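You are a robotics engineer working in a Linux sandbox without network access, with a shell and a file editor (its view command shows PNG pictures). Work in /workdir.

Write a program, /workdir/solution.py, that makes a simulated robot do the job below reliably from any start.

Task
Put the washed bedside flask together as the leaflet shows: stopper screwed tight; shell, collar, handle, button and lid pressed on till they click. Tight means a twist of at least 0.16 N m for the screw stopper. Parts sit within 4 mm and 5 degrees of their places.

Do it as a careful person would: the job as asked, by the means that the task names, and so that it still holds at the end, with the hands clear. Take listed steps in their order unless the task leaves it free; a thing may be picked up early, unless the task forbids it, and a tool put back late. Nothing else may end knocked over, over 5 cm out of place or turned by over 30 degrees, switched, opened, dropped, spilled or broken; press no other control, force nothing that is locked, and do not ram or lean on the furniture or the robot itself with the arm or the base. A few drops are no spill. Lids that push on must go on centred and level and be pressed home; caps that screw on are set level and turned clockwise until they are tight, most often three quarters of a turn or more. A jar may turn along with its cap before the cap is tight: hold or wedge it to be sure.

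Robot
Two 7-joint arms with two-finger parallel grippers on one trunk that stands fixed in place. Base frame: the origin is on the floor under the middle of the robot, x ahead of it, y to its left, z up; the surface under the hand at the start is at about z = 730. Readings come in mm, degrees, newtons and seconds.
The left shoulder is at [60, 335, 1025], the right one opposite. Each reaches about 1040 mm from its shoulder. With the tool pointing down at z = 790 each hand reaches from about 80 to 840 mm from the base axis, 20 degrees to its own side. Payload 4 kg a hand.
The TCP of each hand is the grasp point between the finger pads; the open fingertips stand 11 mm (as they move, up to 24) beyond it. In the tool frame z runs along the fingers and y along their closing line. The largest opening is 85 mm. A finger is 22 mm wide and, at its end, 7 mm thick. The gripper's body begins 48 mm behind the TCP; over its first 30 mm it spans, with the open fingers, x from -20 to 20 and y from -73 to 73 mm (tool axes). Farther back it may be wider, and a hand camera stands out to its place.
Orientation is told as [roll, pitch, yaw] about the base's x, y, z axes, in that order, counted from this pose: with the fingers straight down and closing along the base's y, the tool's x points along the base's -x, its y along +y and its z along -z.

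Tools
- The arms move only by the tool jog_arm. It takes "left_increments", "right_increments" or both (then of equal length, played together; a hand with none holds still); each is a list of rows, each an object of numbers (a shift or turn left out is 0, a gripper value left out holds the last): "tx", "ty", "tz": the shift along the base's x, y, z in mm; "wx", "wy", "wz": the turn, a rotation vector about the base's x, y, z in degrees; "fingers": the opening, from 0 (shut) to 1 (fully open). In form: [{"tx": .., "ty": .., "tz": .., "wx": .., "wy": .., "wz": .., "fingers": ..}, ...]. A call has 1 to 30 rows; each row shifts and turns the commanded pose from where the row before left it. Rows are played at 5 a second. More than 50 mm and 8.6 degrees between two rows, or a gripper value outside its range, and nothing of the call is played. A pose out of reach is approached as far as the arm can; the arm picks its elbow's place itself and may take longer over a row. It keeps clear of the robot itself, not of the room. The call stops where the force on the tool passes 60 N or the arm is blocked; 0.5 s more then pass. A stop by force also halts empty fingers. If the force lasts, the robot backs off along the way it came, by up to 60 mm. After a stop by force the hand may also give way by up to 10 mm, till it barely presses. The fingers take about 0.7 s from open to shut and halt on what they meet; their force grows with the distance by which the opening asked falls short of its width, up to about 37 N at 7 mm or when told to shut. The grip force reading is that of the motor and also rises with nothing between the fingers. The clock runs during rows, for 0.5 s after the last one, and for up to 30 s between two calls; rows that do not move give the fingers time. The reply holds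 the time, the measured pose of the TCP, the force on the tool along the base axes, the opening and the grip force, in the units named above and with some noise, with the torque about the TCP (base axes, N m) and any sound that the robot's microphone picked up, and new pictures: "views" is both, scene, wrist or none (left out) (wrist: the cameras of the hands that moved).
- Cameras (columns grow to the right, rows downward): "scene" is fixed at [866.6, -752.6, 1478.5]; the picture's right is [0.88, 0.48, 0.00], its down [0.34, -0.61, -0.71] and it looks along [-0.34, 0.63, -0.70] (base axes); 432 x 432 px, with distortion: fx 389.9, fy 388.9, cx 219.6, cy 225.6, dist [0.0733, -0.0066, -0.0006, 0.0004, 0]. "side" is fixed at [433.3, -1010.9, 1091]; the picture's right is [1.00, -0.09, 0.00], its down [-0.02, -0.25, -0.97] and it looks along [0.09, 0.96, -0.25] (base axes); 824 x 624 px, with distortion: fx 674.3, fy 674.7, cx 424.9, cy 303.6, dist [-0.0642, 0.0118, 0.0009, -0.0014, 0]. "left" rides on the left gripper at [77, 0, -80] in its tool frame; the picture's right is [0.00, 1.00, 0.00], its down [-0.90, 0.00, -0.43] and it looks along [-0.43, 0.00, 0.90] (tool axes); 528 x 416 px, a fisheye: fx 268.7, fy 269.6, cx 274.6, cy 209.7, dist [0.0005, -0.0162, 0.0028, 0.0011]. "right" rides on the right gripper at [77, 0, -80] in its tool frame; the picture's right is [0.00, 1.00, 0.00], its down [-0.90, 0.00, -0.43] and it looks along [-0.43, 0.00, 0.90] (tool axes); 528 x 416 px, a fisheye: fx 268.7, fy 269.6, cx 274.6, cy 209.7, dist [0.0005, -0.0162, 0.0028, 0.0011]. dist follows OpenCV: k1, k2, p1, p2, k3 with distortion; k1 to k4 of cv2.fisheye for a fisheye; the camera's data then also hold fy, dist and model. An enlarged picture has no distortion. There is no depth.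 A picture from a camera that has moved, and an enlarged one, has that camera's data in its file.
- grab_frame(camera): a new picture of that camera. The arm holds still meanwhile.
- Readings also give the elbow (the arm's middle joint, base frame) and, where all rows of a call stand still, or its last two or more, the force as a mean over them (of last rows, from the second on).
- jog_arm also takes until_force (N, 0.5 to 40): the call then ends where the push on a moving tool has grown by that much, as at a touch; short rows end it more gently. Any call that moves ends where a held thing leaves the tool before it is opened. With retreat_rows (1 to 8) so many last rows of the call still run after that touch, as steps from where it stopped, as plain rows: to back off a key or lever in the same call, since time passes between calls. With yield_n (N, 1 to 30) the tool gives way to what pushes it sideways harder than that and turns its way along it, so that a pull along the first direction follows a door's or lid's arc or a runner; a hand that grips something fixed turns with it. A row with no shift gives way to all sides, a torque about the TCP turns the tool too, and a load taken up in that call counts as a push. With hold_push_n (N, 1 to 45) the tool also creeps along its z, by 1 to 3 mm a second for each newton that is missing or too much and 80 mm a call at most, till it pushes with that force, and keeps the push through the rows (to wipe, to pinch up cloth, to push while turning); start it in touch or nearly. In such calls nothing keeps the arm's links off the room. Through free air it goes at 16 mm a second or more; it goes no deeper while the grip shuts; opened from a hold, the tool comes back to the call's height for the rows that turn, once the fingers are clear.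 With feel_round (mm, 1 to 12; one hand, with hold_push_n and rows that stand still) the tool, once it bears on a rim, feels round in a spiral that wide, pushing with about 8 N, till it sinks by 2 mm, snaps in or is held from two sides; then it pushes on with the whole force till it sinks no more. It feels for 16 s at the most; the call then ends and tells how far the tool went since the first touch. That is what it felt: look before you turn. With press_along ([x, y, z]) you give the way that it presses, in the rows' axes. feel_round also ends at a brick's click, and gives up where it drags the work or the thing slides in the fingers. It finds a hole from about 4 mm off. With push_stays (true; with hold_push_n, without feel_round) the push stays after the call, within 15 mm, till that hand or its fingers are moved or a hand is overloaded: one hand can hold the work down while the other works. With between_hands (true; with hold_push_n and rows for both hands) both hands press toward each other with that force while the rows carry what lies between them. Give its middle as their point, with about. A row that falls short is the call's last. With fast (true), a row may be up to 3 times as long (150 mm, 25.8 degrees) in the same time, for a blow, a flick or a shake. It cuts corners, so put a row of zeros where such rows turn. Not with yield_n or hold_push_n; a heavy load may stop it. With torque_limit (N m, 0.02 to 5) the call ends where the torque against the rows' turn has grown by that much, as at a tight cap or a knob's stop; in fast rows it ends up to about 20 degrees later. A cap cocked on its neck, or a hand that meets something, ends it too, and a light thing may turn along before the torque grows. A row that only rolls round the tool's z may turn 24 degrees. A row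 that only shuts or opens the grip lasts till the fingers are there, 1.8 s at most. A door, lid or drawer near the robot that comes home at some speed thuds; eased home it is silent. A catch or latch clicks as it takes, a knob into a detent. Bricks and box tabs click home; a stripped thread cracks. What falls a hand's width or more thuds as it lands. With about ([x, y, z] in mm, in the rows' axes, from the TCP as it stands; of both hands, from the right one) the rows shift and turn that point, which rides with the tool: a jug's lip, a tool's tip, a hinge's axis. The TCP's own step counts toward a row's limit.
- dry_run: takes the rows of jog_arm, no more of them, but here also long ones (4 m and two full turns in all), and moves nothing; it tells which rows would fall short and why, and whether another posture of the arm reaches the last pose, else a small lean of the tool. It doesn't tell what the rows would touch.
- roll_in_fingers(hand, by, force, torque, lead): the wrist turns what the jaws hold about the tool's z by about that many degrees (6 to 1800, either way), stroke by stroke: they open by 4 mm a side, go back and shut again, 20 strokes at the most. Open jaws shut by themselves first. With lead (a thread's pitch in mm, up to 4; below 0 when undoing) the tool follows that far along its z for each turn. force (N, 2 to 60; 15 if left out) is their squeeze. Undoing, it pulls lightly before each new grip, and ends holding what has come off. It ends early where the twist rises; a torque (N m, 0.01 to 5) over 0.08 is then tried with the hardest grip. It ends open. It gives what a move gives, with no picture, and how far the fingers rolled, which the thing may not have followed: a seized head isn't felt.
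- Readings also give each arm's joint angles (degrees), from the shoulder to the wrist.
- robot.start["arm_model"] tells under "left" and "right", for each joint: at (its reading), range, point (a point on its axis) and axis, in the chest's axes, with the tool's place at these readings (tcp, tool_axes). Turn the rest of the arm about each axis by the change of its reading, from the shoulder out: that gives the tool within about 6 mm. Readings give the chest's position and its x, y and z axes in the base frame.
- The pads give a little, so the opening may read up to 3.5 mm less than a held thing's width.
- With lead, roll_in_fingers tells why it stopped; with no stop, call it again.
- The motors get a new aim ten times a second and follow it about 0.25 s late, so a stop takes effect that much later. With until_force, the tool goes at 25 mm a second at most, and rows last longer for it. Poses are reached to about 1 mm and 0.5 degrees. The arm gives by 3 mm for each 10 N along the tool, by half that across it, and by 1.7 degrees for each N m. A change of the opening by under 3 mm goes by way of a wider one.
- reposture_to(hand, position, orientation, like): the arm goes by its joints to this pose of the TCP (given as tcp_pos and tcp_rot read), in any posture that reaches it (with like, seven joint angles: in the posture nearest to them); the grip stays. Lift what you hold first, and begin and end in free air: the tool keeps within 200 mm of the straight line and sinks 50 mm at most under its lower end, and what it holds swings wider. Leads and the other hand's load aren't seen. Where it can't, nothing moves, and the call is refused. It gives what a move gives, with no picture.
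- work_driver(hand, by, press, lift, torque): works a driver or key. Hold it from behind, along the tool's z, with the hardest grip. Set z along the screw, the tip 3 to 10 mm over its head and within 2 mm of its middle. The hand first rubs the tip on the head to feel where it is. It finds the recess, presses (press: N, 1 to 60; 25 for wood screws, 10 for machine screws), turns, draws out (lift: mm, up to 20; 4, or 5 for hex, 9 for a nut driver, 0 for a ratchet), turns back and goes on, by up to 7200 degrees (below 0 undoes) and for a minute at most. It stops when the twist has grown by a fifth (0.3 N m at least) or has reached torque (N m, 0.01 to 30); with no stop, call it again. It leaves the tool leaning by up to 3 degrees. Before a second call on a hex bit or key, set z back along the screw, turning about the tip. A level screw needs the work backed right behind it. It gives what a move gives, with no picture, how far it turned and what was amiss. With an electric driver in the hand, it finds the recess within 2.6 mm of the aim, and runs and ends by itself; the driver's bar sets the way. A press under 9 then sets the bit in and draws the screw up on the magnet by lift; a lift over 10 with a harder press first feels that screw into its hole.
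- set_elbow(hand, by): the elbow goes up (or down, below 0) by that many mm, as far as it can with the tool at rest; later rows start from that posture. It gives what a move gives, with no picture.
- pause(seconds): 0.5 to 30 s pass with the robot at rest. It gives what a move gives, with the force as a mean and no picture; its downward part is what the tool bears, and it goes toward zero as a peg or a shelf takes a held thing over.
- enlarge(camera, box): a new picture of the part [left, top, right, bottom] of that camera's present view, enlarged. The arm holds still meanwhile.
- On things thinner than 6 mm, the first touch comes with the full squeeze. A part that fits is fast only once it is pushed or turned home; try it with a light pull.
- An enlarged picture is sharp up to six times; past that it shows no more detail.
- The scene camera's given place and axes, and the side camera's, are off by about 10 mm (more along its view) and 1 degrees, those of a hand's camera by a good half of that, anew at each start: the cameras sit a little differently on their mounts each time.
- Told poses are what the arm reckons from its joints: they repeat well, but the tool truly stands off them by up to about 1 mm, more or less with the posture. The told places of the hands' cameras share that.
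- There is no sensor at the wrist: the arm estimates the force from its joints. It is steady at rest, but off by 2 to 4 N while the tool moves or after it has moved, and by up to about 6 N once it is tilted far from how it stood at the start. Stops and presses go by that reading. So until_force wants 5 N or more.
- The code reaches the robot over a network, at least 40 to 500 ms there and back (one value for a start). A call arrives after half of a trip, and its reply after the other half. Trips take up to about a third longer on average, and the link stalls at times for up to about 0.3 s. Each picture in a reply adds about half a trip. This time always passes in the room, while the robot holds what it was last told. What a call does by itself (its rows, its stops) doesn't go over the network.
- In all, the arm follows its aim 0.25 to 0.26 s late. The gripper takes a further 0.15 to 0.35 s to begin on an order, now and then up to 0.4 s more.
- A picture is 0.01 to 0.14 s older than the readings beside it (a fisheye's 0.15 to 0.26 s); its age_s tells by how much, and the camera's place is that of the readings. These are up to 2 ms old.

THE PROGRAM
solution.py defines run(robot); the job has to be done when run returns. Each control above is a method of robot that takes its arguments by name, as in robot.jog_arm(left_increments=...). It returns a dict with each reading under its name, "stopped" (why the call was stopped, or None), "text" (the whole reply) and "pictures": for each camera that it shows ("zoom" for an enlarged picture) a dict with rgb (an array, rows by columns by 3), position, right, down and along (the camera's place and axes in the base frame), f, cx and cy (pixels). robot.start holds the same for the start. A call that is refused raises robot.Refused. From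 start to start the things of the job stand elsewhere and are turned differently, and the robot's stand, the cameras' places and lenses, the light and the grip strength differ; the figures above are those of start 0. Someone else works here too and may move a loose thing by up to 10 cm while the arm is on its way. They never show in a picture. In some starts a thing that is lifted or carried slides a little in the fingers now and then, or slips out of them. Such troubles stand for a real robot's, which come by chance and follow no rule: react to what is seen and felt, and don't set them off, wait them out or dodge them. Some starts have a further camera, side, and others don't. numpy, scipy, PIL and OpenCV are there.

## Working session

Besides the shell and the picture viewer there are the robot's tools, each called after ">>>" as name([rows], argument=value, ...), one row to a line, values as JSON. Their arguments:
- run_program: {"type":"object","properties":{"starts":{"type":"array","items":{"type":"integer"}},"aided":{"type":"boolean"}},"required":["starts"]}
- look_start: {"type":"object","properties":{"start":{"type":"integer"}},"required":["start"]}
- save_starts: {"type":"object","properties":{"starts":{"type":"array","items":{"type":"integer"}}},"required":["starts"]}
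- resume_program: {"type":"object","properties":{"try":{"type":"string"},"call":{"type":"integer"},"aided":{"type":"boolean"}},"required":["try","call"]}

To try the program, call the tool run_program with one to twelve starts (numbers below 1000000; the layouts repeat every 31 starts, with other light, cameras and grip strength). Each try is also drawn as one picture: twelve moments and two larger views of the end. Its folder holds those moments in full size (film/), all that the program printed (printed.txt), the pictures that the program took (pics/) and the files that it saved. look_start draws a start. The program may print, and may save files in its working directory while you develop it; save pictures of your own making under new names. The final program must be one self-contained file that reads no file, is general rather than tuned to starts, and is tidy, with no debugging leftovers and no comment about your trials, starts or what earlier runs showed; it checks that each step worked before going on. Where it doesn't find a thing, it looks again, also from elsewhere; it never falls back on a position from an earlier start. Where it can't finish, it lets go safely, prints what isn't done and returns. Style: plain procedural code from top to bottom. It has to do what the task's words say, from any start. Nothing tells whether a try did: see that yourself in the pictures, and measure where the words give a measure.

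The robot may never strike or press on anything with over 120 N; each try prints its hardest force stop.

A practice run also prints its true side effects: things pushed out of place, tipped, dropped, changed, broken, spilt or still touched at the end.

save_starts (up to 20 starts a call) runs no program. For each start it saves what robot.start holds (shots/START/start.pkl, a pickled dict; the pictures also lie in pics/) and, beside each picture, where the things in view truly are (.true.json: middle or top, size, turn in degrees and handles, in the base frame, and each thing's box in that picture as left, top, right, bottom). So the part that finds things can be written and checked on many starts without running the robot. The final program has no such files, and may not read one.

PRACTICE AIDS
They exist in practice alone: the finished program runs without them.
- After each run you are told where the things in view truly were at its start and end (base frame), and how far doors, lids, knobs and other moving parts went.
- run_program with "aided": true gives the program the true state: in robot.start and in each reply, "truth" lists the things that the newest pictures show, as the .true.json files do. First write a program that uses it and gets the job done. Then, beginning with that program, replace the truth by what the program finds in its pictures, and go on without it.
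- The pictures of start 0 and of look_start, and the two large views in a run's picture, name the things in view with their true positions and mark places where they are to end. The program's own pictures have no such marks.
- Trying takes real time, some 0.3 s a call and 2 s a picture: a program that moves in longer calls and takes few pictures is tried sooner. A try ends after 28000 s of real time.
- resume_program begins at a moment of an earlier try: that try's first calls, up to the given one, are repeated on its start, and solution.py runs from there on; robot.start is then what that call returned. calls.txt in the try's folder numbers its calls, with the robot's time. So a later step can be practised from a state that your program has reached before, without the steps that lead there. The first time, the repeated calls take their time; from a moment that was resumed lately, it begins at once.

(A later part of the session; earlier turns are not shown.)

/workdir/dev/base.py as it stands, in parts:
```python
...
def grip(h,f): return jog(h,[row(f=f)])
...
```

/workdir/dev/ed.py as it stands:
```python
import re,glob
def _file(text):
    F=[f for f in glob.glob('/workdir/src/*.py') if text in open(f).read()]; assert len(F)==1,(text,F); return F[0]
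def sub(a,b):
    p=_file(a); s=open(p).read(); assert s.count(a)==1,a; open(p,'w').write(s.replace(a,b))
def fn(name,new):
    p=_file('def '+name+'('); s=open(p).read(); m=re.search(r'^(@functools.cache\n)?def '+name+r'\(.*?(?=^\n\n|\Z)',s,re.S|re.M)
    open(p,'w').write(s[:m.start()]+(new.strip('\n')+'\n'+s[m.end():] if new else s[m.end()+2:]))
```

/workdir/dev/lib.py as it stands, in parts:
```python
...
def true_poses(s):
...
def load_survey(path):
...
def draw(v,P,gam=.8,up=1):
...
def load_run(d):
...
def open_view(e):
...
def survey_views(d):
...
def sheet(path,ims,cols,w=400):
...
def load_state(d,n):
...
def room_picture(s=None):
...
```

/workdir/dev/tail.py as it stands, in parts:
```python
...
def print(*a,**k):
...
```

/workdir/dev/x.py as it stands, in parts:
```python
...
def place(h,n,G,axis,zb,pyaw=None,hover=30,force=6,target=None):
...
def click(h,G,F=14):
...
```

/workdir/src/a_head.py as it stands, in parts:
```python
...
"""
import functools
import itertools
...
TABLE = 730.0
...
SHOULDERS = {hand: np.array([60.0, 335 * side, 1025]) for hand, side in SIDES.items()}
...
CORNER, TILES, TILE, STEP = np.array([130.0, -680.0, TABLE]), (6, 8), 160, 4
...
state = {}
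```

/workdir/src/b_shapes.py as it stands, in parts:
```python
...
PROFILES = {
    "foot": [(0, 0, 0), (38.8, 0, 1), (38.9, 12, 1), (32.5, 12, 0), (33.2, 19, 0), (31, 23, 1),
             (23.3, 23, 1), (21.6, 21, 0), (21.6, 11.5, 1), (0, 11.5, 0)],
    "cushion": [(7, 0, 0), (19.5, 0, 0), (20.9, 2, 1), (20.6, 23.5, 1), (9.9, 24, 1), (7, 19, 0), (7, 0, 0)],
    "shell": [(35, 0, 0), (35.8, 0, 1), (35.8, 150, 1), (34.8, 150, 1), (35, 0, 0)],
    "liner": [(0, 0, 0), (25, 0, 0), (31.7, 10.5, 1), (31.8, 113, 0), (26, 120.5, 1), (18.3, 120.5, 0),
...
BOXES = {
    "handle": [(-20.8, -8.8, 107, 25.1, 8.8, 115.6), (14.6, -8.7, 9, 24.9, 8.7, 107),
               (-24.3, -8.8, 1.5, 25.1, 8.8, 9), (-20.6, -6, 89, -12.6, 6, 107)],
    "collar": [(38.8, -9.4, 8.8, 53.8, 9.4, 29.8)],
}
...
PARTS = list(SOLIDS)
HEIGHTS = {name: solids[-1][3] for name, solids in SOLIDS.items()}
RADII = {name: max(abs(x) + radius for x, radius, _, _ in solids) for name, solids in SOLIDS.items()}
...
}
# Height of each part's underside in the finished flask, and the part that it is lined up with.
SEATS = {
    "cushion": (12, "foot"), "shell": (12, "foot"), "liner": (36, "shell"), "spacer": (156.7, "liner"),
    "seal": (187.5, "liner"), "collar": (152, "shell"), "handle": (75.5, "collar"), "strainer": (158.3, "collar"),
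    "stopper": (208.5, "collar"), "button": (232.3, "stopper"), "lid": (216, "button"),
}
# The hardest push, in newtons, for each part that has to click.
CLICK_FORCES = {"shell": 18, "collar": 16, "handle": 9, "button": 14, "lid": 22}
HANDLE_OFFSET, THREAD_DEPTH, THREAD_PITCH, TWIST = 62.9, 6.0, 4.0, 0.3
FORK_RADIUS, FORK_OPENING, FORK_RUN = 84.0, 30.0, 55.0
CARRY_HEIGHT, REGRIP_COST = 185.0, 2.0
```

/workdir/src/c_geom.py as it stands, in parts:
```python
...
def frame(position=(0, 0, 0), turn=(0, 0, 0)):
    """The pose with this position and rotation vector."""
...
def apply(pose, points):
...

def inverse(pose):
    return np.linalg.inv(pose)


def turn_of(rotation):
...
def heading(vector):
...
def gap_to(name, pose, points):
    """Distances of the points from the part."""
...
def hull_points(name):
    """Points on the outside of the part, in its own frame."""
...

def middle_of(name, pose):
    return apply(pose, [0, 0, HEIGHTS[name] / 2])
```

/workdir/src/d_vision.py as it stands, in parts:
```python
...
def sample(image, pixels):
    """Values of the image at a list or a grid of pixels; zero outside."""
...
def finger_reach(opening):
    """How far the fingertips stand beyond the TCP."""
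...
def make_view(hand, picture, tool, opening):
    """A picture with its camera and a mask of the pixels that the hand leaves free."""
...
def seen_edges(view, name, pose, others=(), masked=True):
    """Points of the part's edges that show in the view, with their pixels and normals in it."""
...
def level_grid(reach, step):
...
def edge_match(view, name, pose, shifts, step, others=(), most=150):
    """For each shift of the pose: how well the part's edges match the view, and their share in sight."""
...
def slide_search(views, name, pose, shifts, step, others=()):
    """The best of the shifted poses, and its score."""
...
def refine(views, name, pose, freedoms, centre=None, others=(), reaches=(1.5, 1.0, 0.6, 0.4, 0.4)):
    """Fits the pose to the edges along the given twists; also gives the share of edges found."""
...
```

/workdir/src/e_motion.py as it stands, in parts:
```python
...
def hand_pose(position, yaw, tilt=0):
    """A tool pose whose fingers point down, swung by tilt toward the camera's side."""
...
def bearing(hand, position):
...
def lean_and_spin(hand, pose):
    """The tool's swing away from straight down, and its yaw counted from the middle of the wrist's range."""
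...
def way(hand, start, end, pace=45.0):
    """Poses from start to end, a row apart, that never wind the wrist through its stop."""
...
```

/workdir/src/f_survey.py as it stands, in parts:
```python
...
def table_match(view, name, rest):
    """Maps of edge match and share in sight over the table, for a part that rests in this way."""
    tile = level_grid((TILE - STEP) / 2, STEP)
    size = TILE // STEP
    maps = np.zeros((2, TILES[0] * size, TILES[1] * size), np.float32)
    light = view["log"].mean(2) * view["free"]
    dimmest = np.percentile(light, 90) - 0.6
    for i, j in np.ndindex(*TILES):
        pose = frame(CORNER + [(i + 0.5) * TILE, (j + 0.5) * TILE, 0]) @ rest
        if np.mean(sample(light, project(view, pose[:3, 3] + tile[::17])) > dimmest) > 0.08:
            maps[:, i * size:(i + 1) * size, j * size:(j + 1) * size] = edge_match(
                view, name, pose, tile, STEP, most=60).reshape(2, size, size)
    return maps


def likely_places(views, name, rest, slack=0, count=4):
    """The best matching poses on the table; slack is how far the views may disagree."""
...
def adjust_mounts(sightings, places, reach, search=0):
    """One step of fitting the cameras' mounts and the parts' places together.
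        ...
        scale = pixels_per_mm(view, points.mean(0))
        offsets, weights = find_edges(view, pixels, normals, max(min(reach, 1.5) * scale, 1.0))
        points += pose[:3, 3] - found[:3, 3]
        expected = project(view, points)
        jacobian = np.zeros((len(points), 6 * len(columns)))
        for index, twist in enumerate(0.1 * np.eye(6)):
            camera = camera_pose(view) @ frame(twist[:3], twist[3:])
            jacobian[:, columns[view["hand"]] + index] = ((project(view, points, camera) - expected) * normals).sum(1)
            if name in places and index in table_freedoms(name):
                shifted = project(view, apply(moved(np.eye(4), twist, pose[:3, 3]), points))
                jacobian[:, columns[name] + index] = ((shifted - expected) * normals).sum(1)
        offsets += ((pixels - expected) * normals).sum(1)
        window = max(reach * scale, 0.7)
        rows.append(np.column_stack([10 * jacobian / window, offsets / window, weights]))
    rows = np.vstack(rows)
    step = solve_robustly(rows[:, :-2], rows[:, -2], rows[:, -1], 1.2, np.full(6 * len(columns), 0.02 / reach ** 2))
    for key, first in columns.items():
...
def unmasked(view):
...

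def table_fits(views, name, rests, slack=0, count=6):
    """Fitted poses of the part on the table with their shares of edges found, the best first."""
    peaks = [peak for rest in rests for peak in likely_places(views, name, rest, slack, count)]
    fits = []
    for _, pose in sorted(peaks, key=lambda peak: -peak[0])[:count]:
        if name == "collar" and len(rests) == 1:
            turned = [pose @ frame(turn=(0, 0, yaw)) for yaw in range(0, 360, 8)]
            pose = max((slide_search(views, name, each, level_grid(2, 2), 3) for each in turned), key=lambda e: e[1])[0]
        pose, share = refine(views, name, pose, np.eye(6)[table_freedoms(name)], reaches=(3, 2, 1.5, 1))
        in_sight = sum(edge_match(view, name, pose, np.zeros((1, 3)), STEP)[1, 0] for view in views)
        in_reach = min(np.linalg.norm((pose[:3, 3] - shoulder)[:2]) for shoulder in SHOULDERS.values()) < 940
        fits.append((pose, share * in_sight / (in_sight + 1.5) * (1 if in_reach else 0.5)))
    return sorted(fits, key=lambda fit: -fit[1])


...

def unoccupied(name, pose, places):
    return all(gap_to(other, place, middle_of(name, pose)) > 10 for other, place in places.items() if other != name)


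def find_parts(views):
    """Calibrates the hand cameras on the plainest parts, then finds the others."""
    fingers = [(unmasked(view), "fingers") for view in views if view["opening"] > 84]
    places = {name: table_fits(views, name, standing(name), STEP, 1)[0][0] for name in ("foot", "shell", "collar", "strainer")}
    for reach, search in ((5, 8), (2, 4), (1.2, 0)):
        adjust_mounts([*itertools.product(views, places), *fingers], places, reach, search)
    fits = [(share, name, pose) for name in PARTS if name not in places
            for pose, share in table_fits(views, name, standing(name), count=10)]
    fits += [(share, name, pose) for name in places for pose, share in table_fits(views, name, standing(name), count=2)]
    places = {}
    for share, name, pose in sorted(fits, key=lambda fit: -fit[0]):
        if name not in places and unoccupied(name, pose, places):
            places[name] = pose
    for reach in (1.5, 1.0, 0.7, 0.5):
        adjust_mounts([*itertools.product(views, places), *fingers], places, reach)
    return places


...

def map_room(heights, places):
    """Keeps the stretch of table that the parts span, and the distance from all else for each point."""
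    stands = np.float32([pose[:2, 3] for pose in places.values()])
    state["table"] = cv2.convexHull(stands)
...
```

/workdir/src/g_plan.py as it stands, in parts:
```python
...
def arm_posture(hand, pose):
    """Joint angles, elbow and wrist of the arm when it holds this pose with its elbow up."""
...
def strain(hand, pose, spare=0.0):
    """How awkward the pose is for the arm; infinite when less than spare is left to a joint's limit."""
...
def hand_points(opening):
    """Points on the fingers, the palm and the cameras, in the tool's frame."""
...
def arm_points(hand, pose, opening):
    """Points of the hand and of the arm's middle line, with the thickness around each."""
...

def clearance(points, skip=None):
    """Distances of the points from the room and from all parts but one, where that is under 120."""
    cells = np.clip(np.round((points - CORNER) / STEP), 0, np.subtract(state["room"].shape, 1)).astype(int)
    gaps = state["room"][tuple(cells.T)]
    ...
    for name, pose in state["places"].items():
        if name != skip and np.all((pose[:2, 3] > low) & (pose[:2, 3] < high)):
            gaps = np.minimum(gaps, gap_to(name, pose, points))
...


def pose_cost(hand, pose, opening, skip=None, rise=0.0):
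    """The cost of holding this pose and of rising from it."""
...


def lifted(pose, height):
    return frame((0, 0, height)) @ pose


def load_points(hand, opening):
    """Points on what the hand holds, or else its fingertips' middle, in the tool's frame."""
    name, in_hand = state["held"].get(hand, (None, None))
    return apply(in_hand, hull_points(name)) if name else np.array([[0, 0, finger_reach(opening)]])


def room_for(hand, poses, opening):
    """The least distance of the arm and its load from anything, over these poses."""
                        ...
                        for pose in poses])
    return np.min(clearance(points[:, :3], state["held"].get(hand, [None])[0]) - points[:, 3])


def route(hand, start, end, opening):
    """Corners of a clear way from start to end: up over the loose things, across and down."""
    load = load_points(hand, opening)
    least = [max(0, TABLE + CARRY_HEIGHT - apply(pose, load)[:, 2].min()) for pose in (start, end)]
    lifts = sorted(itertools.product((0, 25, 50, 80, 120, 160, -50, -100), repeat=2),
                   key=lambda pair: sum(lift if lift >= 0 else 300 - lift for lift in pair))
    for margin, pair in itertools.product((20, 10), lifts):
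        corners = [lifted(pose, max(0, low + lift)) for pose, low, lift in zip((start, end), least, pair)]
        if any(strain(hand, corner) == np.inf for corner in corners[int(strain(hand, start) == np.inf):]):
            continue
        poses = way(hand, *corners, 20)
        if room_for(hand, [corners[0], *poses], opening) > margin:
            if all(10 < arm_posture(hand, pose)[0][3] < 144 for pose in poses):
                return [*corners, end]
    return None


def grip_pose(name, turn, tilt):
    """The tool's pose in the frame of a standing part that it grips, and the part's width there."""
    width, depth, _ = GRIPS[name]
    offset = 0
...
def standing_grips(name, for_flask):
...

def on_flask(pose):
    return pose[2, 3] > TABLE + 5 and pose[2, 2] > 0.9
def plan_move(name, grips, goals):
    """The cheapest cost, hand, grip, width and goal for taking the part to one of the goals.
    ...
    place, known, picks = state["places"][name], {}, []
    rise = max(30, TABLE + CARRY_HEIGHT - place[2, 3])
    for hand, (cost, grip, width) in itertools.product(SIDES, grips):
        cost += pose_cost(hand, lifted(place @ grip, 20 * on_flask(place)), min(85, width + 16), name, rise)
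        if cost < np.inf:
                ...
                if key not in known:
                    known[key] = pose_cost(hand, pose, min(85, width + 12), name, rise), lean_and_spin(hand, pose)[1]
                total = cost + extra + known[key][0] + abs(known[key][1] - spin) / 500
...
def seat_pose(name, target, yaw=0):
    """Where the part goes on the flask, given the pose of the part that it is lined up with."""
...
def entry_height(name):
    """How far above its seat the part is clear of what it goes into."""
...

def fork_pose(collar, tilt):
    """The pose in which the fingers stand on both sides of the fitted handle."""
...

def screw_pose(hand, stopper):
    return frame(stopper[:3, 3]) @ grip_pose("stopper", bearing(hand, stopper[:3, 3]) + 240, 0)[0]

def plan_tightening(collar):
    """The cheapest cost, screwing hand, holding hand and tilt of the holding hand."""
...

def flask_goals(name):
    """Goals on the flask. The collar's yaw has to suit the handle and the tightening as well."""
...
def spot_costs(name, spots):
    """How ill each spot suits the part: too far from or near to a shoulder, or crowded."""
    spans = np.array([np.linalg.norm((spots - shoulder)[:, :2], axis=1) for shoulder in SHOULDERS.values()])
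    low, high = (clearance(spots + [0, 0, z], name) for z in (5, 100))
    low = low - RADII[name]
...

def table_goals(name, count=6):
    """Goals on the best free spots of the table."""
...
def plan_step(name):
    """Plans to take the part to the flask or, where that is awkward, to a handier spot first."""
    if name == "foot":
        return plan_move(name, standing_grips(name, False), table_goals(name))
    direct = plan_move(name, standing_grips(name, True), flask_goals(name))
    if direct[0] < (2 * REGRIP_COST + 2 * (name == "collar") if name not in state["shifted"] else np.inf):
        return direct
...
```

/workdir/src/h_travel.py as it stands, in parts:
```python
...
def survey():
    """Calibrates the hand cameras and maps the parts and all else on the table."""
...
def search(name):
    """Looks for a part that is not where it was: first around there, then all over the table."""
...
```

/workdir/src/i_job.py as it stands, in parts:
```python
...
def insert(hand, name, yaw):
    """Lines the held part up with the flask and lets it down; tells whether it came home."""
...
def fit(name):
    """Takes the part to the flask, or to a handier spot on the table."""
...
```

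View /workdir/v/s1.png

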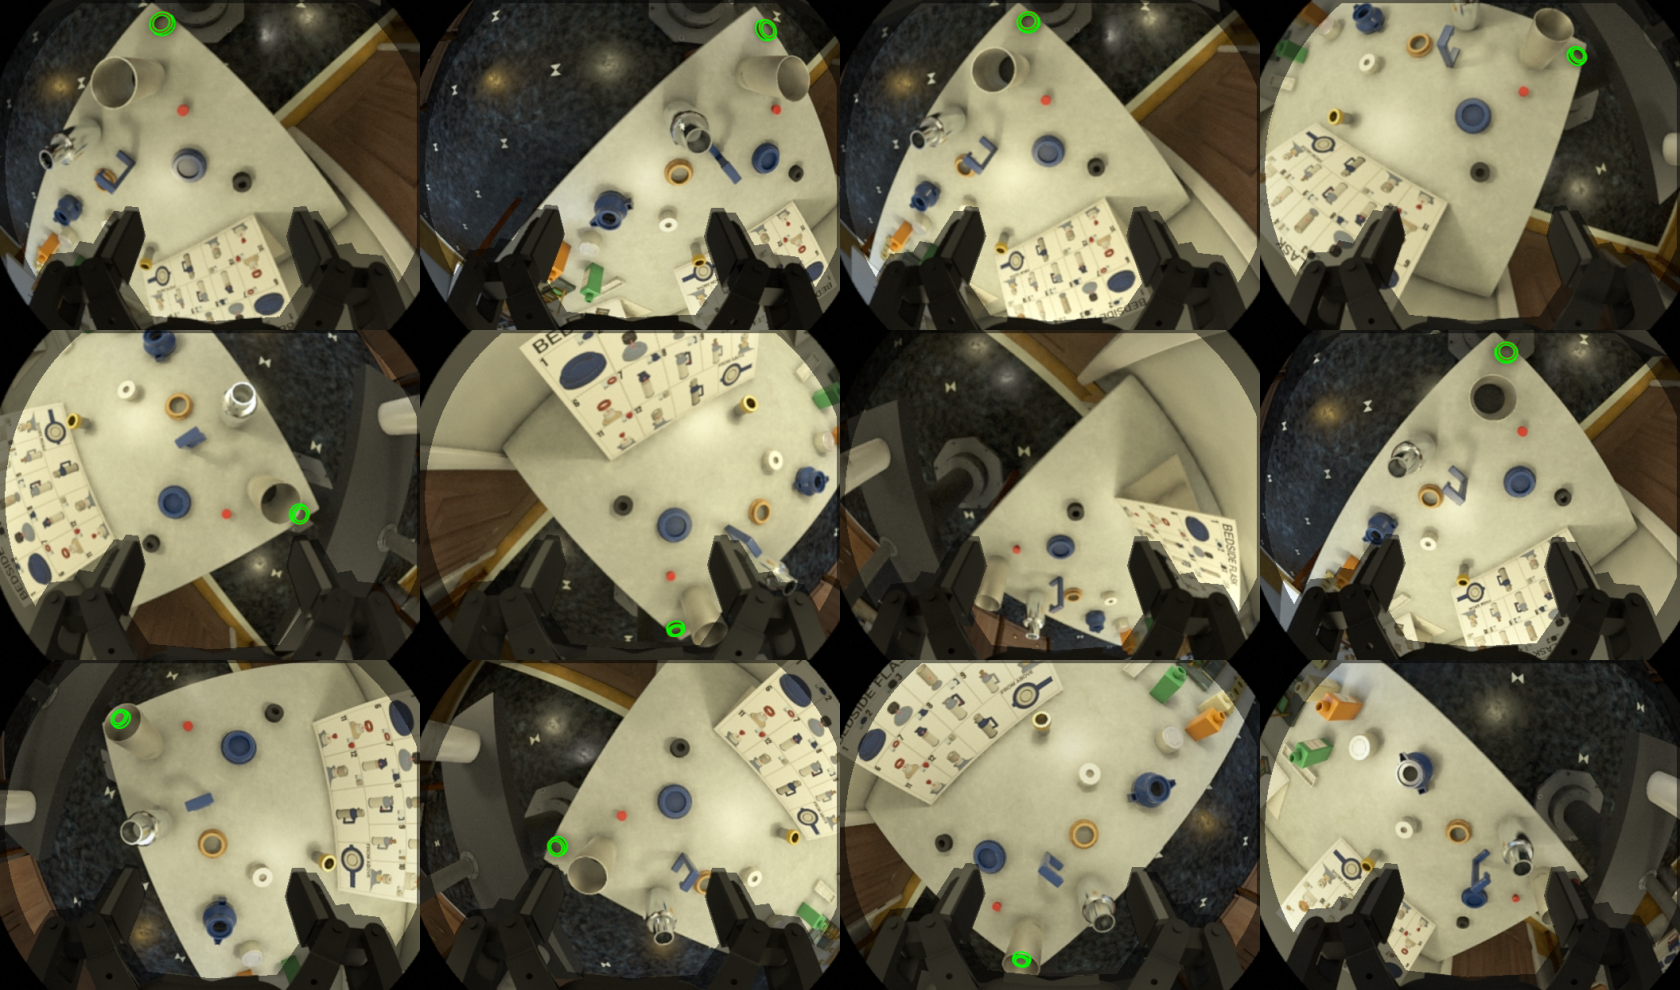

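```bash
cd /workdir
cat >> dev/lib.py <<'E'
def surveys(which=None):
    for d in sorted(glob.glob('runs/*_start*/room.pkl')):
        d=d.split('/')[1]; s=int(d.split('start')[1])
        if int(d[:3])<23 or which and not re.search(which,d) or 'MOUNT' not in open(f'runs/{d}/dev.txt').read(): continue
        n=min(int(f.split('state')[-1][:-4]) for f in glob.glob(f'runs/{d}/state*.pkl'))
        V=survey_views('runs/'+d); load_state(d,n)
        yield s,[make_view(v['hand'],v['lens'],v['tool'],v['opening']) for v in V]
    for s in (29,20,8,25,28,9,14,12):
        if which and not re.search(which,f'015_start{s}'): continue
        V=load_survey(f'runs/015_start{s}/survey.pkl'); state['mount'],state['places']=pickle.load(open(f'dev/cal{s}.pkl','rb'))
        yield s,[make_view(v['hand'],v['lens'],v['tool'],v['opening']) for v in V]
E
cat > dev/r5.py <<'E'
exec(open('/workdir/dev/lib.py').read())
C={n:[] for n in PARTS}
for s,V in surveys():
    P=true_poses(s)
    for n in PARTS:
        c=[]
        for v in V:
            px=seen_edges(v,n,P[n])[1]
            if len(px)>8:
                L=v['log'][::4,::4][v['free'][::4,::4]>0]; l=L.mean(1); white=np.median(L[l>np.percentile(l,75)],0)
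                c.append(sample(v['log'],px)-white)
        c=np.vstack(c).mean(0); C[n].append([c[0]-c[1],c[2]-c[1],c[1]])
for n in PARTS: print(n,np.mean(C[n],0),np.std(C[n],0),np.min(C[n],0),np.max(C[n],0))
for s in (0,4,5,7):
    E=load_run(f'runs/023_start{s}'); out=[]
    for a,b in zip(E,E[1:]):
        if b.get('by') and 'check_grip' in b['by'] and 'take' in a.get('by',[]):
            n,g=b['held'][b['hand']]; r=[]
            for e in (a,b):
                v=open_view(e); t=e['tool']; fr=[[*t[:3,0],0,0,0],[*t[:3,2],0,0,0],[0,0,0,*t[:3,1]]]
                p,sh=refine([v],n,t@g,fr,t[:3,3]); p,sh=refine([v],n,p,fr,t[:3,3]); r.append((inverse(t)@p,sh))
            d=r[1][0]@inverse(r[0][0])@g
            out.append(f"{n[:4]} {r[0][1]:.2f}/{r[1][1]:.2f} {(d-g)[0,3]:.1f},{(d-g)[2,3]:.1f},{turn_of(d@inverse(g))[1]:.1f}")
    print(s,*out,sep=' | ')
E
export OPENBLAS_NUM_THREADS=1; python dev/r5.py
```

```text
foot [-0.09  0.25 -0.78] [0.02 0.02 0.08] [-0.12  0.2  -0.93] [-0.06  0.28 -0.63]
cushion [ 0.01 -0.   -0.89] [0.01 0.02 0.11] [-0.   -0.04 -1.05] [ 0.02  0.02 -0.71]
shell [ 0.02 -0.03 -0.37] [0.01 0.01 0.08] [ 0.   -0.06 -0.53] [ 0.04 -0.01 -0.22]
liner [-0.    0.01 -0.41] [0.01 0.02 0.11] [-0.02 -0.02 -0.66] [ 0.02  0.03 -0.18]
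spacer [ 0.16 -0.25 -0.47] [0.01 0.02 0.05] [ 0.14 -0.28 -0.56] [ 0.18 -0.2  -0.39]
seal [ 0.44 -0.13 -0.8 ] [0.03 0.02 0.08] [ 0.35 -0.17 -0.96] [ 0.48 -0.09 -0.66]
collar [-0.09  0.25 -0.77] [0.02 0.03 0.08] [-0.14  0.19 -0.97] [-0.05  0.33 -0.65]
handle [-0.05  0.15 -0.61] [0.03 0.02 0.06] [-0.13  0.12 -0.71] [-0.01  0.2  -0.48]
strainer [ 0.08 -0.26 -0.37] [0.02 0.04 0.09] [ 0.05 -0.32 -0.5 ] [ 0.11 -0.17 -0.22]
stopper [ 0.01 -0.01 -0.14] [0.01 0.01 0.05] [-0.   -0.03 -0.22] [ 0.02  0.02 -0.07]
button [ 0.42 -0.03 -0.66] [0.07 0.03 0.09] [ 0.23 -0.06 -0.88] [ 0.51  0.07 -0.47]
lid [ 0.01 -0.   -0.22] [0.01 0.01 0.06] [-0.   -0.03 -0.32] [ 0.02  0.02 -0.12]
0 | foot 0.86/0.81 -0.2,0.1,-0.1 | cush 0.76/0.76 0.3,-1.2,-2.0 | shel 0.64/0.68 0.2,-0.1,0.1 | line 0.76/0.04 1.0,2.3,0.8 | line 0.73/0.76 -0.3,0.2,0.1 | spac 0.85/0.88 -0.6,0.4,-0.5 | seal 0.90/0.66 -0.7,0.5,-0.5 | coll 0.87/0.84 -0.2,-0.7,-0.2 | hand 0.67/0.53 -2.2,-3.9,-2.2 | stra 0.92/0.89 -0.3,-0.0,-0.5 | stop 0.85/0.81 -0.5,0.1,0.1 | butt 0.82/0.00 -0.6,0.3,-1.0
4 | foot 0.88/0.89 -0.3,0.9,-0.2 | cush 0.72/0.75 -0.1,0.1,0.2 | shel 0.67/0.57 0.3,-0.4,-0.2 | line 0.62/0.51 -0.2,-0.2,-0.0 | spac 0.86/0.88 0.1,-0.5,0.1 | seal 0.89/0.89 0.4,0.1,-0.2 | coll 0.95/0.86 -0.0,0.1,-0.1 | hand 0.67/0.65 -0.2,-0.8,-0.2 | hand 0.80/0.23 1.1,-1.2,1.0 | hand 0.82/0.79 1.9,-1.8,0.9 | stra 0.87/0.86 -0.0,-0.1,-0.4 | stop 0.84/0.86 -2.0,2.0,1.0 | butt 0.81/0.84 0.5,-0.6,-0.4 | lid 0.76/0.89 0.6,-0.3,-0.0
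5 | foot 0.89/0.85 -0.5,-0.2,-0.3 | cush 0.82/0.75 0.3,-0.6,0.2 | shel 0.87/0.63 0.2,-0.5,0.0 | line 0.80/0.79 0.6,0.9,0.1 | spac 0.90/0.88 0.1,0.1,0.1 | seal 0.87/0.88 -0.2,0.1,-0.4 | coll 0.91/0.84 0.2,-0.0,0.1 | hand 0.77/0.68 0.8,-0.8,0.3 | stra 0.90/0.91 -1.0,-0.2,-0.5 | stop 0.83/0.80 0.1,-1.0,-0.0 | butt 0.81/0.70 1.9,-3.0,-1.3 | lid 0.88/0.72 0.6,-0.7,-0.2
7 | cush 0.84/0.65 -0.3,0.3,-0.3 | shel 0.87/0.77 0.4,-0.2,0.1 | line 0.68/0.67 -0.4,0.7,-0.1 | spac 0.92/0.89 -0.2,0.2,-0.1 | seal 0.90/0.78 -0.2,0.0,-0.1 | coll 0.88/0.85 1.3,-1.0,0.5 | hand 0.77/0.38 6.1,-2.4,2.2 | stra 0.84/0.88 0.0,0.0,-0.1 | stop 0.91/0.82 0.6,-0.4,0.1 | butt 0.84/0.72 -1.0,0.8,-0.1 | lid 0.88/0.77 -0.6,0.2,-0.2
```

```bash
cd /workdir && cat > dev/r6.py <<'E'
exec(open('/workdir/dev/lib.py').read())
ims=[]
for s,nn in ((4,(184,186,242)),(7,None),(0,None)):
    E=load_run(f'runs/023_start{s}')
    if nn is None:
        i=[i for i,e in enumerate(E) if e['name']=='handle' and 'check_grip' in e['by']][0]; nn=(E[i-1]['n'],E[i]['n'])
    g=[e for e in E if e['n']==nn[1]][0]; g=g['held'][g['hand']][1]
    for e in E:
        if e['n'] in nn: ims.append(draw(open_view(e),{'handle':e['tool']@g},.6))
sheet('v/h.png',ims,4,400)
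E
export OPENBLAS_NUM_THREADS=1; python dev/r6.py
```

```text
(no output)
```

View /workdir/v/h.png

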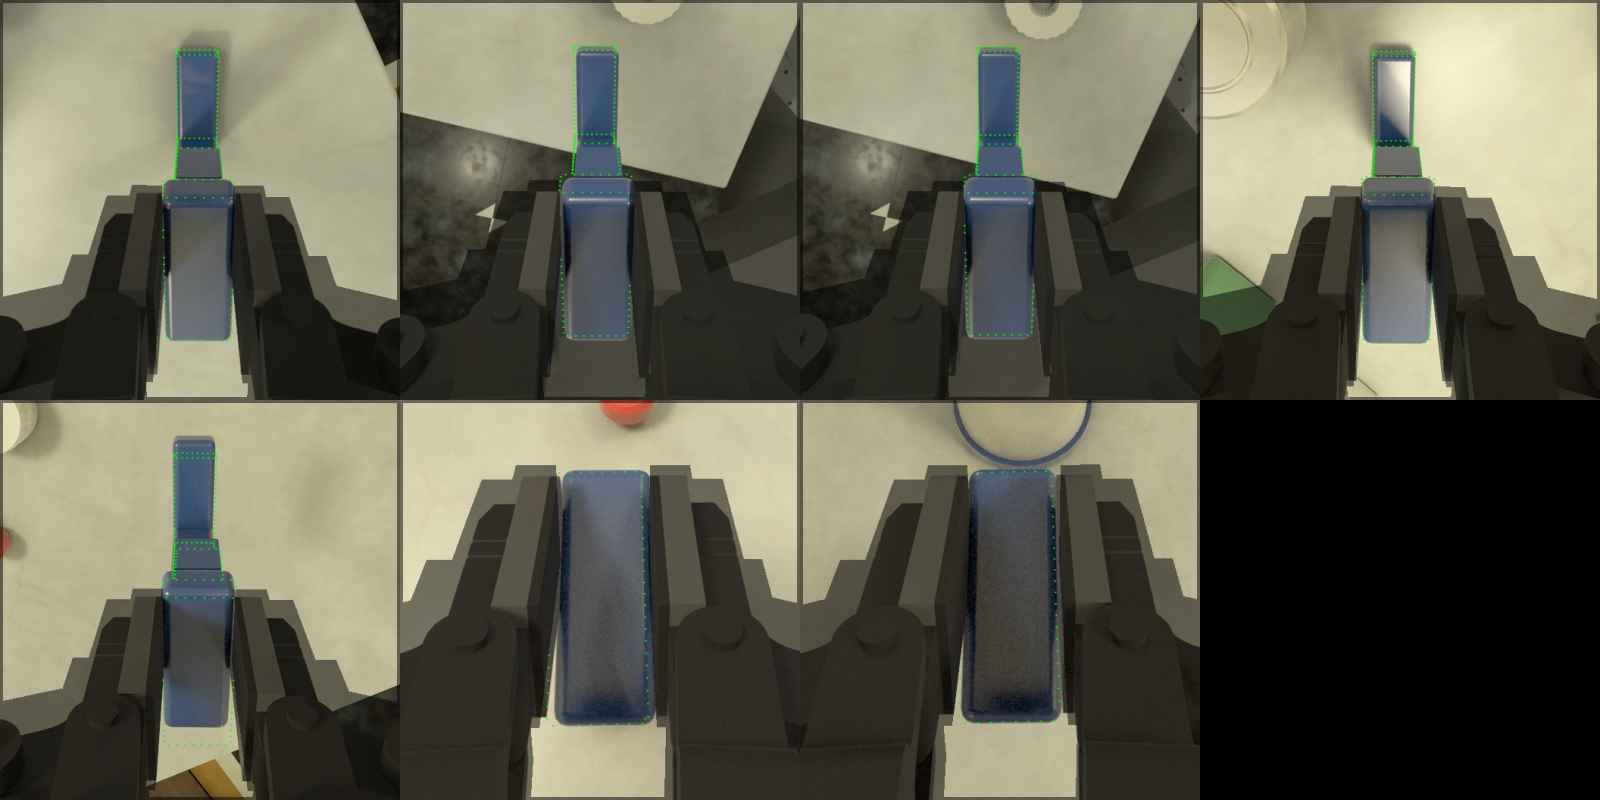

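```bash
cd /workdir && cp -r src src_023 && cat > /tmp/e1.py <<'E'
exec(open('/workdir/dev/ed.py').read())
# ---------------- shapes
sub('''# The hardest push, in newtons, for each part that has to click.
CLICK_FORCES = {"shell": 18, "collar": 16, "handle": 9, "button": 14, "lid": 22}
HANDLE_OFFSET, THREAD_DEPTH, THREAD_PITCH, TWIST = 62.9, 6.0, 4.0, 0.3
FORK_RADIUS, FORK_OPENING, FORK_RUN = 84.0, 30.0, 55.0
CARRY_HEIGHT, REGRIP_COST = 185.0, 2.0
''','''# The hardest push, in newtons, for each part that has to click.
CLICK_FORCES = {"shell": 18, "collar": 18, "handle": 9, "button": 14, "lid": 22}
# Parts that are laid on loosely and then fastened from above, and what the other hand holds meanwhile.
STEADIED = {"collar": "shell", "stopper": "collar", "lid": "collar"}
HANDLE_OFFSET, THREAD_DEPTH, THREAD_PITCH, TWIST = 62.9, 6.0, 4.0, 0.25
SIDE_RUN, REGRIP_COST, ATTEMPTS = 70.0, 2.0, 8
''')
sub('''# Height of each part's underside''','''# Where each part can be gripped from any side: its width there, and the middle of the grip.
GIRTHS = {
    "foot": (77.8, (0, 0, 6)), "cushion": (42, (0, 0, 13)), "shell": (71.5, (0, 0, 100)), "liner": (63.6, (0, 0, 95)),
    "spacer": (65.4, (0, 0, 5)), "seal": (45.5, (0, 0, 8)), "collar": (78.2, (0, 0, 14)), "handle": (17.6, (19.8, 0, 66)),
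    "strainer": (37.6, (0, 0, 58)), "stopper": (45.8, (0, 0, 19)), "button": (21.6, (0, 0, 16)), "lid": (58, (0, 0, 26)),
}
# The turns in which each part may come to rest when it falls.
FALLS = {name: [(0, tilt, 0), (0, 180, 0)] for name, tilt in {
    "cushion": 90, "spacer": 118, "seal": 90, "collar": 104, "strainer": 85, "stopper": 90, "button": 90, "lid": 90}.items()}
FALLS.update(foot=[(0, 180, 0)], shell=[(0, 90, 0)], liner=[(0, 90, 0)],
             handle=[(0, 90, 0), (0, -90, 0), (90, 0, 0), (-90, 0, 0), (0, 180, 0)])
# The colour along the outlines of those parts that are not grey: logarithms of red and of blue over green.
TINTS = {"foot": (-0.09, 0.25), "spacer": (0.16, -0.25), "seal": (0.44, -0.13), "collar": (-0.09, 0.25),
         "handle": (-0.06, 0.17), "strainer": (0.07, -0.22), "button": (0.42, -0.04)}
# Height of each part's underside''')
# ---------------- geometry
sub('''def inverse(pose):''','''def lifted(pose, height):
    return frame((0, 0, height)) @ pose


def backed(pose, distance):
    return pose @ frame((0, 0, -distance))


def inverse(pose):''')
s=open('/workdir/src/g_plan.py').read().replace('''def lifted(pose, height):
    return frame((0, 0, height)) @ pose


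''',''); open('/workdir/src/g_plan.py','w').write(s)
fn('middle_of','''
def middle_of(name, pose):
    return apply(pose, [0, 0, HEIGHTS[name] / 2])


def top_of(name, pose):
    return apply(pose, hull_points(name))[:, 2].max()


def upright(pose):
    return pose[2, 2] > 0.999


def lying(pose):
    return abs(pose[2, 2]) < 0.9


def resting(name, turn):
    """The pose of the part that rests in this turn on level ground, with its middle over the origin."""
    pose = frame(turn=turn) @ frame((0, 0, -HEIGHTS[name] / 2))
    corners = ([(side * r, 0, z) for r, z, _ in PROFILES[name] for side in (-1, 1)] if name in PROFILES
               else np.vstack([[0, 0, 0], *map(box_corners, BOXES[name])]))
    return lifted(pose, -apply(pose, corners)[:, 2].min())


def rests(name, turn=(0, 0, 0)):
    """The resting pose in as many yaws as it takes to find the part."""
    pose = resting(name, turn)
    count = int(HEIGHTS[name] / 4) + 14 if lying(pose) else 18 if name == "handle" else 1
    return [frame(turn=(0, 0, yaw)) @ pose for yaw in np.linspace(0, 360, count, endpoint=False)]
''')
# ---------------- survey
sub('''    dimmest = np.percentile(light, 90) - 0.6
''','''    dimmest = np.percentile(light, 90) - 0.8
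''')
sub('''tile[::17])) > dimmest) > 0.08:''','''tile[::17])) > dimmest) > 0.03:''')
sub('''index in table_freedoms(name):''','''index in table_freedoms(name, pose):''')
fn('table_freedoms','''
def table_freedoms(name, pose):
    return [0, 1, 5] if name in BOXES or lying(pose) else [0, 1]
''')
fn('standing','')
fn('unoccupied','')
fn('table_fits','''
def table_colour(views):
    colours = np.vstack([view["log"][::4, ::4][view["free"][::4, ::4] > 0] for view in views])
    light = colours.mean(1)
    return np.median(colours[light > np.percentile(light, 75)], 0)


def colour_match(views, name, pose):
    """How well the colour along the outline suits the part, from 0.3 to 1."""
    edges = [(view, seen_edges(view, name, pose)[1]) for view in views]
    colours = [sample(view["log"], pixels) - state["white"][view["hand"]] for view, pixels in edges if len(pixels)]
    red, green, blue = np.vstack([np.zeros(3), *colours]).mean(0)
    shades = np.outer(np.linspace(0.5, 1.7, 25), TINTS.get(name, (0.01, -0.01)))
    miss = np.linalg.norm(shades - [red - green, blue - green], axis=1).min()
    return 0.3 + 0.7 * np.exp(-(max(0, miss - 0.04) / 0.06) ** 2)


def unoccupied(name, pose, places):
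    return all(gap_to(other, place, middle_of(name, pose)) > 5 for other, place in places.items() if other != name)


def table_fits(views, name, poses, slack=0, count=10):
    """Fitted poses of the part on free places of the table with their scores, the best first."""
    peaks = [peak for rest in poses for peak in likely_places(views, name, rest, slack, 20)]
    fits = []
    for _, pose in sorted(peaks, key=lambda peak: -peak[0]):
        repeats = sum(np.linalg.norm((middle_of(name, pose) - middle_of(name, other))[:2]) < 25 for other, _ in fits)
        if len(fits) == count or repeats > 1 or not unoccupied(name, pose, state["places"]):
            continue
        if name == "collar":
            turned = [pose @ frame(turn=(0, 0, yaw)) for yaw in range(0, 360, 8)]
            pose = max((slide_search(views, name, each, level_grid(2, 2), 3) for each in turned), key=lambda e: e[1])[0]
        pose, share = refine(views, name, pose, np.eye(6)[table_freedoms(name, pose)], reaches=(3, 2, 1.5, 1))
        in_sight = sum(edge_match(view, name, pose, np.zeros((1, 3)), STEP)[1, 0] for view in views)
        in_reach = min(np.linalg.norm((pose[:3, 3] - shoulder)[:2]) for shoulder in SHOULDERS.values()) < 940
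        trust = in_sight / (in_sight + len(views) / 8) * (1 if in_reach else 0.5)
        fits.append((pose, share * trust * colour_match(views, name, pose)))
    return sorted(fits, key=lambda fit: -fit[1])
''')
fn('find_parts','''
def find_parts(views):
    """Calibrates the hand cameras on the plainest parts, then finds the others."""
    fingers = [(unmasked(view), "fingers") for view in views if view["opening"] > 84]
    places = {name: table_fits(views, name, rests(name), STEP, 1)[0][0] for name in ("foot", "shell", "collar", "strainer")}
    for reach, search in ((5, 8), (2, 4), (1.2, 0)):
        adjust_mounts([*itertools.product(views, places), *fingers], places, reach, search)
    fits = [(score, name, pose) for name in PARTS
            for pose, score in table_fits(views, name, rests(name), count=3 if name in places else 10)]
    places = {}
    for score, name, pose in sorted(fits, key=lambda fit: -fit[0]):
        if score > 0.17 and name not in places and unoccupied(name, pose, places):
            places[name] = pose
    for reach in (1.5, 1.0, 0.7, 0.5):
        adjust_mounts([*itertools.product(views, places), *fingers], places, reach)
    return places
''')
fn('map_room','''
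def map_room():
    """Maps the distance from all but the parts. What lies far from them counts as blocked."""
    cells = np.dstack(np.indices(state["heights"].shape)) * STEP + CORNER[:2]
    for name, pose in state["places"].items():
        middle = middle_of(name, pose)
        state["heights"][gap_to(name, pose, np.insert(cells, 2, middle[2], axis=2)) < 12] = 0
        state["known"].append(middle[:2])
    inside = cv2.fillConvexPoly(np.zeros(cells.shape[:2], np.uint8),
                                cv2.convexHull(np.int32((state["known"] - CORNER[:2])[:, ::-1] / STEP)), 1)
    unknown = STEP * ndimage.distance_transform_edt(1 - inside) > 160
    empty = np.arange(100) * STEP >= np.where(unknown, 1000, ndimage.grey_closing(state["heights"], 5))[..., None]
    state["room"] = (STEP * ndimage.distance_transform_edt(empty) - STEP).astype(np.float32)
''')
# ---------------- planning
sub('''def clearance(points, skip=None):
    """Distances of the points from the room and from all parts but one, where that is under 120."""''','''def clearance(points, skip):
    """Distances of the points from the room and from the parts not skipped, where that is under 120."""''')
sub('''        if name != skip and np.all((pose[:2, 3] > low) & (pose[:2, 3] < high)):''','''        if name not in skip and (lying(pose) or np.all((pose[:2, 3] > low) & (pose[:2, 3] < high))):''')
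fn('pose_cost','''
def pose_cost(hand, pose, opening, skip, rise=0.0):
    """The cost of holding this pose and of rising from it."""
    if abs(pose[2, 1]) > 0.3 or apply(pose, hand_points(round(opening - 16)))[:, 2].min() < TABLE + 1:
        return np.inf
    cost = max(strain(hand, pose, 5), strain(hand, lifted(pose, rise), 3))
    if cost == np.inf:
        return cost
    points = arm_points(hand, pose, opening)
    gap = np.min(clearance(points[:, :3], skip) - points[:, 3])
    above_tips = apply(inverse(pose), points[:, :3])[:, 2] < -25
    gap = min(gap, np.min((points[:, 2] - points[:, 3])[above_tips]) - TABLE)
    return cost + max(0, 25 - gap) ** 2 / 100 if gap > 4 else np.inf


def carry_height():
    """The height at which a load passes over all loose parts, wherever they may stand."""
    held = [name for name, _ in state["held"].values()]
    return 22 + max([70] + [HEIGHTS[name] for name in PARTS if name not in state["built"] + held])
''')
sub('''state["held"].get(hand, [None])[0]) - points[:, 3])''','''state["held"].get(hand, [])[:1]) - points[:, 3])''')
fn('route','''
def route(hand, start, end, opening):
    """Corners of a clear way from start to end: up over the loose things, across and down."""
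    load = load_points(hand, opening)
    least = [max(0, TABLE + carry_height() - apply(pose, load)[:, 2].min()) for pose in (start, end)]
    lifts = sorted(itertools.product((0, 25, 50, 80, 120, 160, 210, -50, -100), repeat=2),
                   key=lambda pair: sum(lift if lift >= 0 else 300 - lift for lift in pair))
    widest, best = min(3, room_for(hand, [start], opening) - 1), None
    for pair in lifts:
        corners = [lifted(pose, max(0, low + lift)) for pose, low, lift in zip((start, end), least, pair)]
        if any(strain(hand, corner) == np.inf for corner in corners[int(strain(hand, start) == np.inf):]):
            continue
        poses = way(hand, *corners, 20)
        room = room_for(hand, [corners[0], *poses], opening)
        if room > widest + 0.5 and all(10 < arm_posture(hand, pose)[0][3] < 144 for pose in poses):
            widest, best = room, [*corners, end]
        if widest > 24:
            break
    return best
''')
fn('on_flask','''
def girth_grip(name, turn, tilt, beyond):
    """The tool's pose in the part's frame with the fingertips that far beyond its girth, and the width."""
    width, middle = GIRTHS[name]
    if name == "handle" and turn % 180:
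        width = 10.3
    return backed(hand_pose(middle, turn, tilt), finger_reach(width) - beyond), width


def fallen_grips(name):
    """Grips from above on a part that has fallen."""
    grips = []
    turns = range(0, 360, 90 if name == "handle" else 15)
    for turn, tilt, beyond in itertools.product(turns, range(-170, 181, 10), (9, 5, 2)):
        grip, width = girth_grip(name, turn, tilt, beyond)
        pose, outside = state["places"][name] @ grip, hand_points(round(width))
        lean = np.degrees(np.arccos(np.clip(-pose[2, 2], -1, 1)))
        if lean > 56 or name == "collar" and abs(turn % 180 - 90) < 40:
            continue
        if gap_to(name, np.eye(4), apply(grip, outside[outside[:, 2] < -30])).min() > 3:
            grips.append(((tilt / 90) ** 2 + (lean / 50) ** 2 + 3 / beyond + 4 * abs(pose[2, 1]), grip, width))
    return grips


def on_flask(pose):
    return pose[2, 3] > TABLE + 5 and upright(pose)
''')
sub('''    rise = max(30, TABLE + CARRY_HEIGHT - place[2, 3])
    for hand, (cost, grip, width) in itertools.product(SIDES, grips):
        cost += pose_cost(hand, lifted(place @ grip, 20 * on_flask(place)), min(85, width + 16), name, rise)''','''    rise = entry_height(name) + 10 if on_flask(place) else carry_height()
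    for hand, (cost, grip, width) in itertools.product(SIDES, grips):
        cost += pose_cost(hand, lifted(place @ grip, 20 * on_flask(place)), min(85, width + 16), [name], rise)''')
sub('''known[key] = pose_cost(hand, pose, min(85, width + 12), name, rise), lean_and_spin(hand, pose)[1]''','''known[key] = pose_cost(hand, pose, min(85, width + 14), [name], rise), lean_and_spin(hand, pose)[1]''')
fn('fork_pose','')
fn('screw_pose','''
def top_pose(hand, name, place, spin=0):
    """The pose of the hand that fastens the part from above."""
    yaw = bearing(hand, place[:3, 3]) + 180 + spin
    if name == "stopper":
        return frame(place[:3, 3]) @ grip_pose(name, yaw, 0)[0]
    return backed(hand_pose(apply(place, [0, 0, HEIGHTS[name]]), yaw), finger_reach(PRESS_OPENING))


def plan_side_grip(hand, name, place):
    """The cheapest cost and grip for holding the flask by its shell or collar, away from the handle."""
    away = 180 + heading((inverse(place) @ state["places"].get("collar", place))[:, 0])
    plans = []
    for swing in range(-48, 49, 8):
        grip = girth_grip(name, away + swing, 90 if name == "collar" else 80, 7)[0]
        pose = place @ grip
        cost = max(pose_cost(hand, backed(pose, back), 85, state["built"] + ["collar"]) for back in (0, SIDE_RUN))
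        crossing = SIDES[hand] * pose[1, 2]
        plans.append((cost + (swing / 70) ** 2 + 0.5 * (1 + crossing) if crossing < 0.2 else np.inf, grip))
    return min(plans, key=lambda plan: plan[0])
''')
sub('SIDE_RUN, REGRIP_COST, ATTEMPTS = 70.0, 2.0, 8','SIDE_RUN, PRESS_OPENING, REGRIP_COST, ATTEMPTS = 70.0, 46.0, 2.0, 8')
fn('plan_tightening','''
def plan_fastening(name):
    """The cheapest cost, fastening hand, holding hand and grip of the holding hand."""
    seat, plans = seat_pose(name, state["places"]["shell"]), []
    for hand, holder in itertools.permutations(SIDES):
        cost, grip = plan_side_grip(holder, STEADIED[name], state["places"][STEADIED[name]])
        plans.append((cost + strain(hand, lifted(top_pose(hand, name, seat), 30), 3), hand, holder, grip))
    return min(plans, key=lambda plan: plan[0])
''')
fn('flask_goals','''
def later_cost(collar):
    """What it costs to fasten the flask and to fit the handle once the collar is in this pose."""
    stand, state["places"]["collar"] = state["places"]["collar"], collar
    cost = plan_fastening("collar")[0] + plan_fastening("lid")[0]
    if cost < np.inf:
        seat, grips = seat_pose("handle", collar), standing_grips("handle", True)
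        costs = [extra + pose_cost(hand, lifted(seat @ grip, 20), 30, ["handle"], 70) + REGRIP_COST
                 for hand in SIDES for extra, grip, _ in grips]
        if "handle" in state["places"]:
            costs.append(plan_move("handle", grips, [(0, seat, 70)])[0])
        cost += min(costs)
    state["places"]["collar"] = stand
    return cost


def flask_goals(name):
    target = state["places"][SEATS[name][1]]
    if name == "handle":
        return [(0, seat_pose(name, target), 70)]
    seats = [seat_pose(name, target, yaw) for yaw in range(0, 360, 15)]
    return [(later_cost(seat) if name == "collar" else 0, seat, entry_height(name) + 10) for seat in seats]
''')
sub('''clearance(spots + [0, 0, z], name)''','''clearance(spots + [0, 0, z], [name])''')
fn('table_goals','''
def table_goals(name, ways=((0, np.eye(4)),), count=6):
    """Goals on the best free spots of the table, for each cost and way of resting."""
    low, high = state["table"].min((0, 1)), state["table"].max((0, 1))
    spots = np.array([(x, y, TABLE) for x in np.arange(low[0], high[0], 8) for y in np.arange(low[1], high[1], 8)
                      if cv2.pointPolygonTest(state["table"], (float(x), float(y)), True) > 8])
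    costs, gaps = spot_costs(name, spots)
    costs[gaps < 14] = np.inf
    goals = []
    for _ in range(count):
        cost, spot = costs.min(), spots[costs.argmin()]
        goals += [(cost + extra, frame(spot, (0, 0, yaw)) @ rest, carry_height())
                  for extra, rest in ways for yaw in range(0, 360, 15)]
        costs[np.linalg.norm(spots - spot, axis=1) < 60] = np.inf
    return goals


def plan_raising(name):
    """Plans to stand a fallen part up. A flat one may be let go aslant; one on its head is laid down first."""
    if state["places"][name][2, 2] < -0.9:
        rest = resting(name, FALLS[name][0])
        ways = [(0, rest @ frame(turn=(0, 0, roll))) for roll in range(0, 360, 90 if name == "handle" else 30)]
        ways = [each for each in ways if name != "collar" or abs(each[1][2, 0]) < 0.55]
    else:
        ways = [(0, np.eye(4))] + [(2, resting(name, (0, 22, 0)))] * (RADII[name] > 1.2 * HEIGHTS[name])
    return plan_move(name, fallen_grips(name), table_goals(name, ways, 4))
''')
sub('''    if name == "foot":
        return plan_move(''','''    if not upright(state["places"][name]):
        return plan_raising(name)
    if name == "foot":
        return plan_move(''')
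sub('''2 * REGRIP_COST + 2 * (name == "collar")''','''2 * REGRIP_COST + 3 * (name == "collar")''')
E
python /tmp/e1.py && sed -i 's/^import functools$/import contextlib\nimport functools/' src/a_head.py && echo ok
```

```text
ok
```

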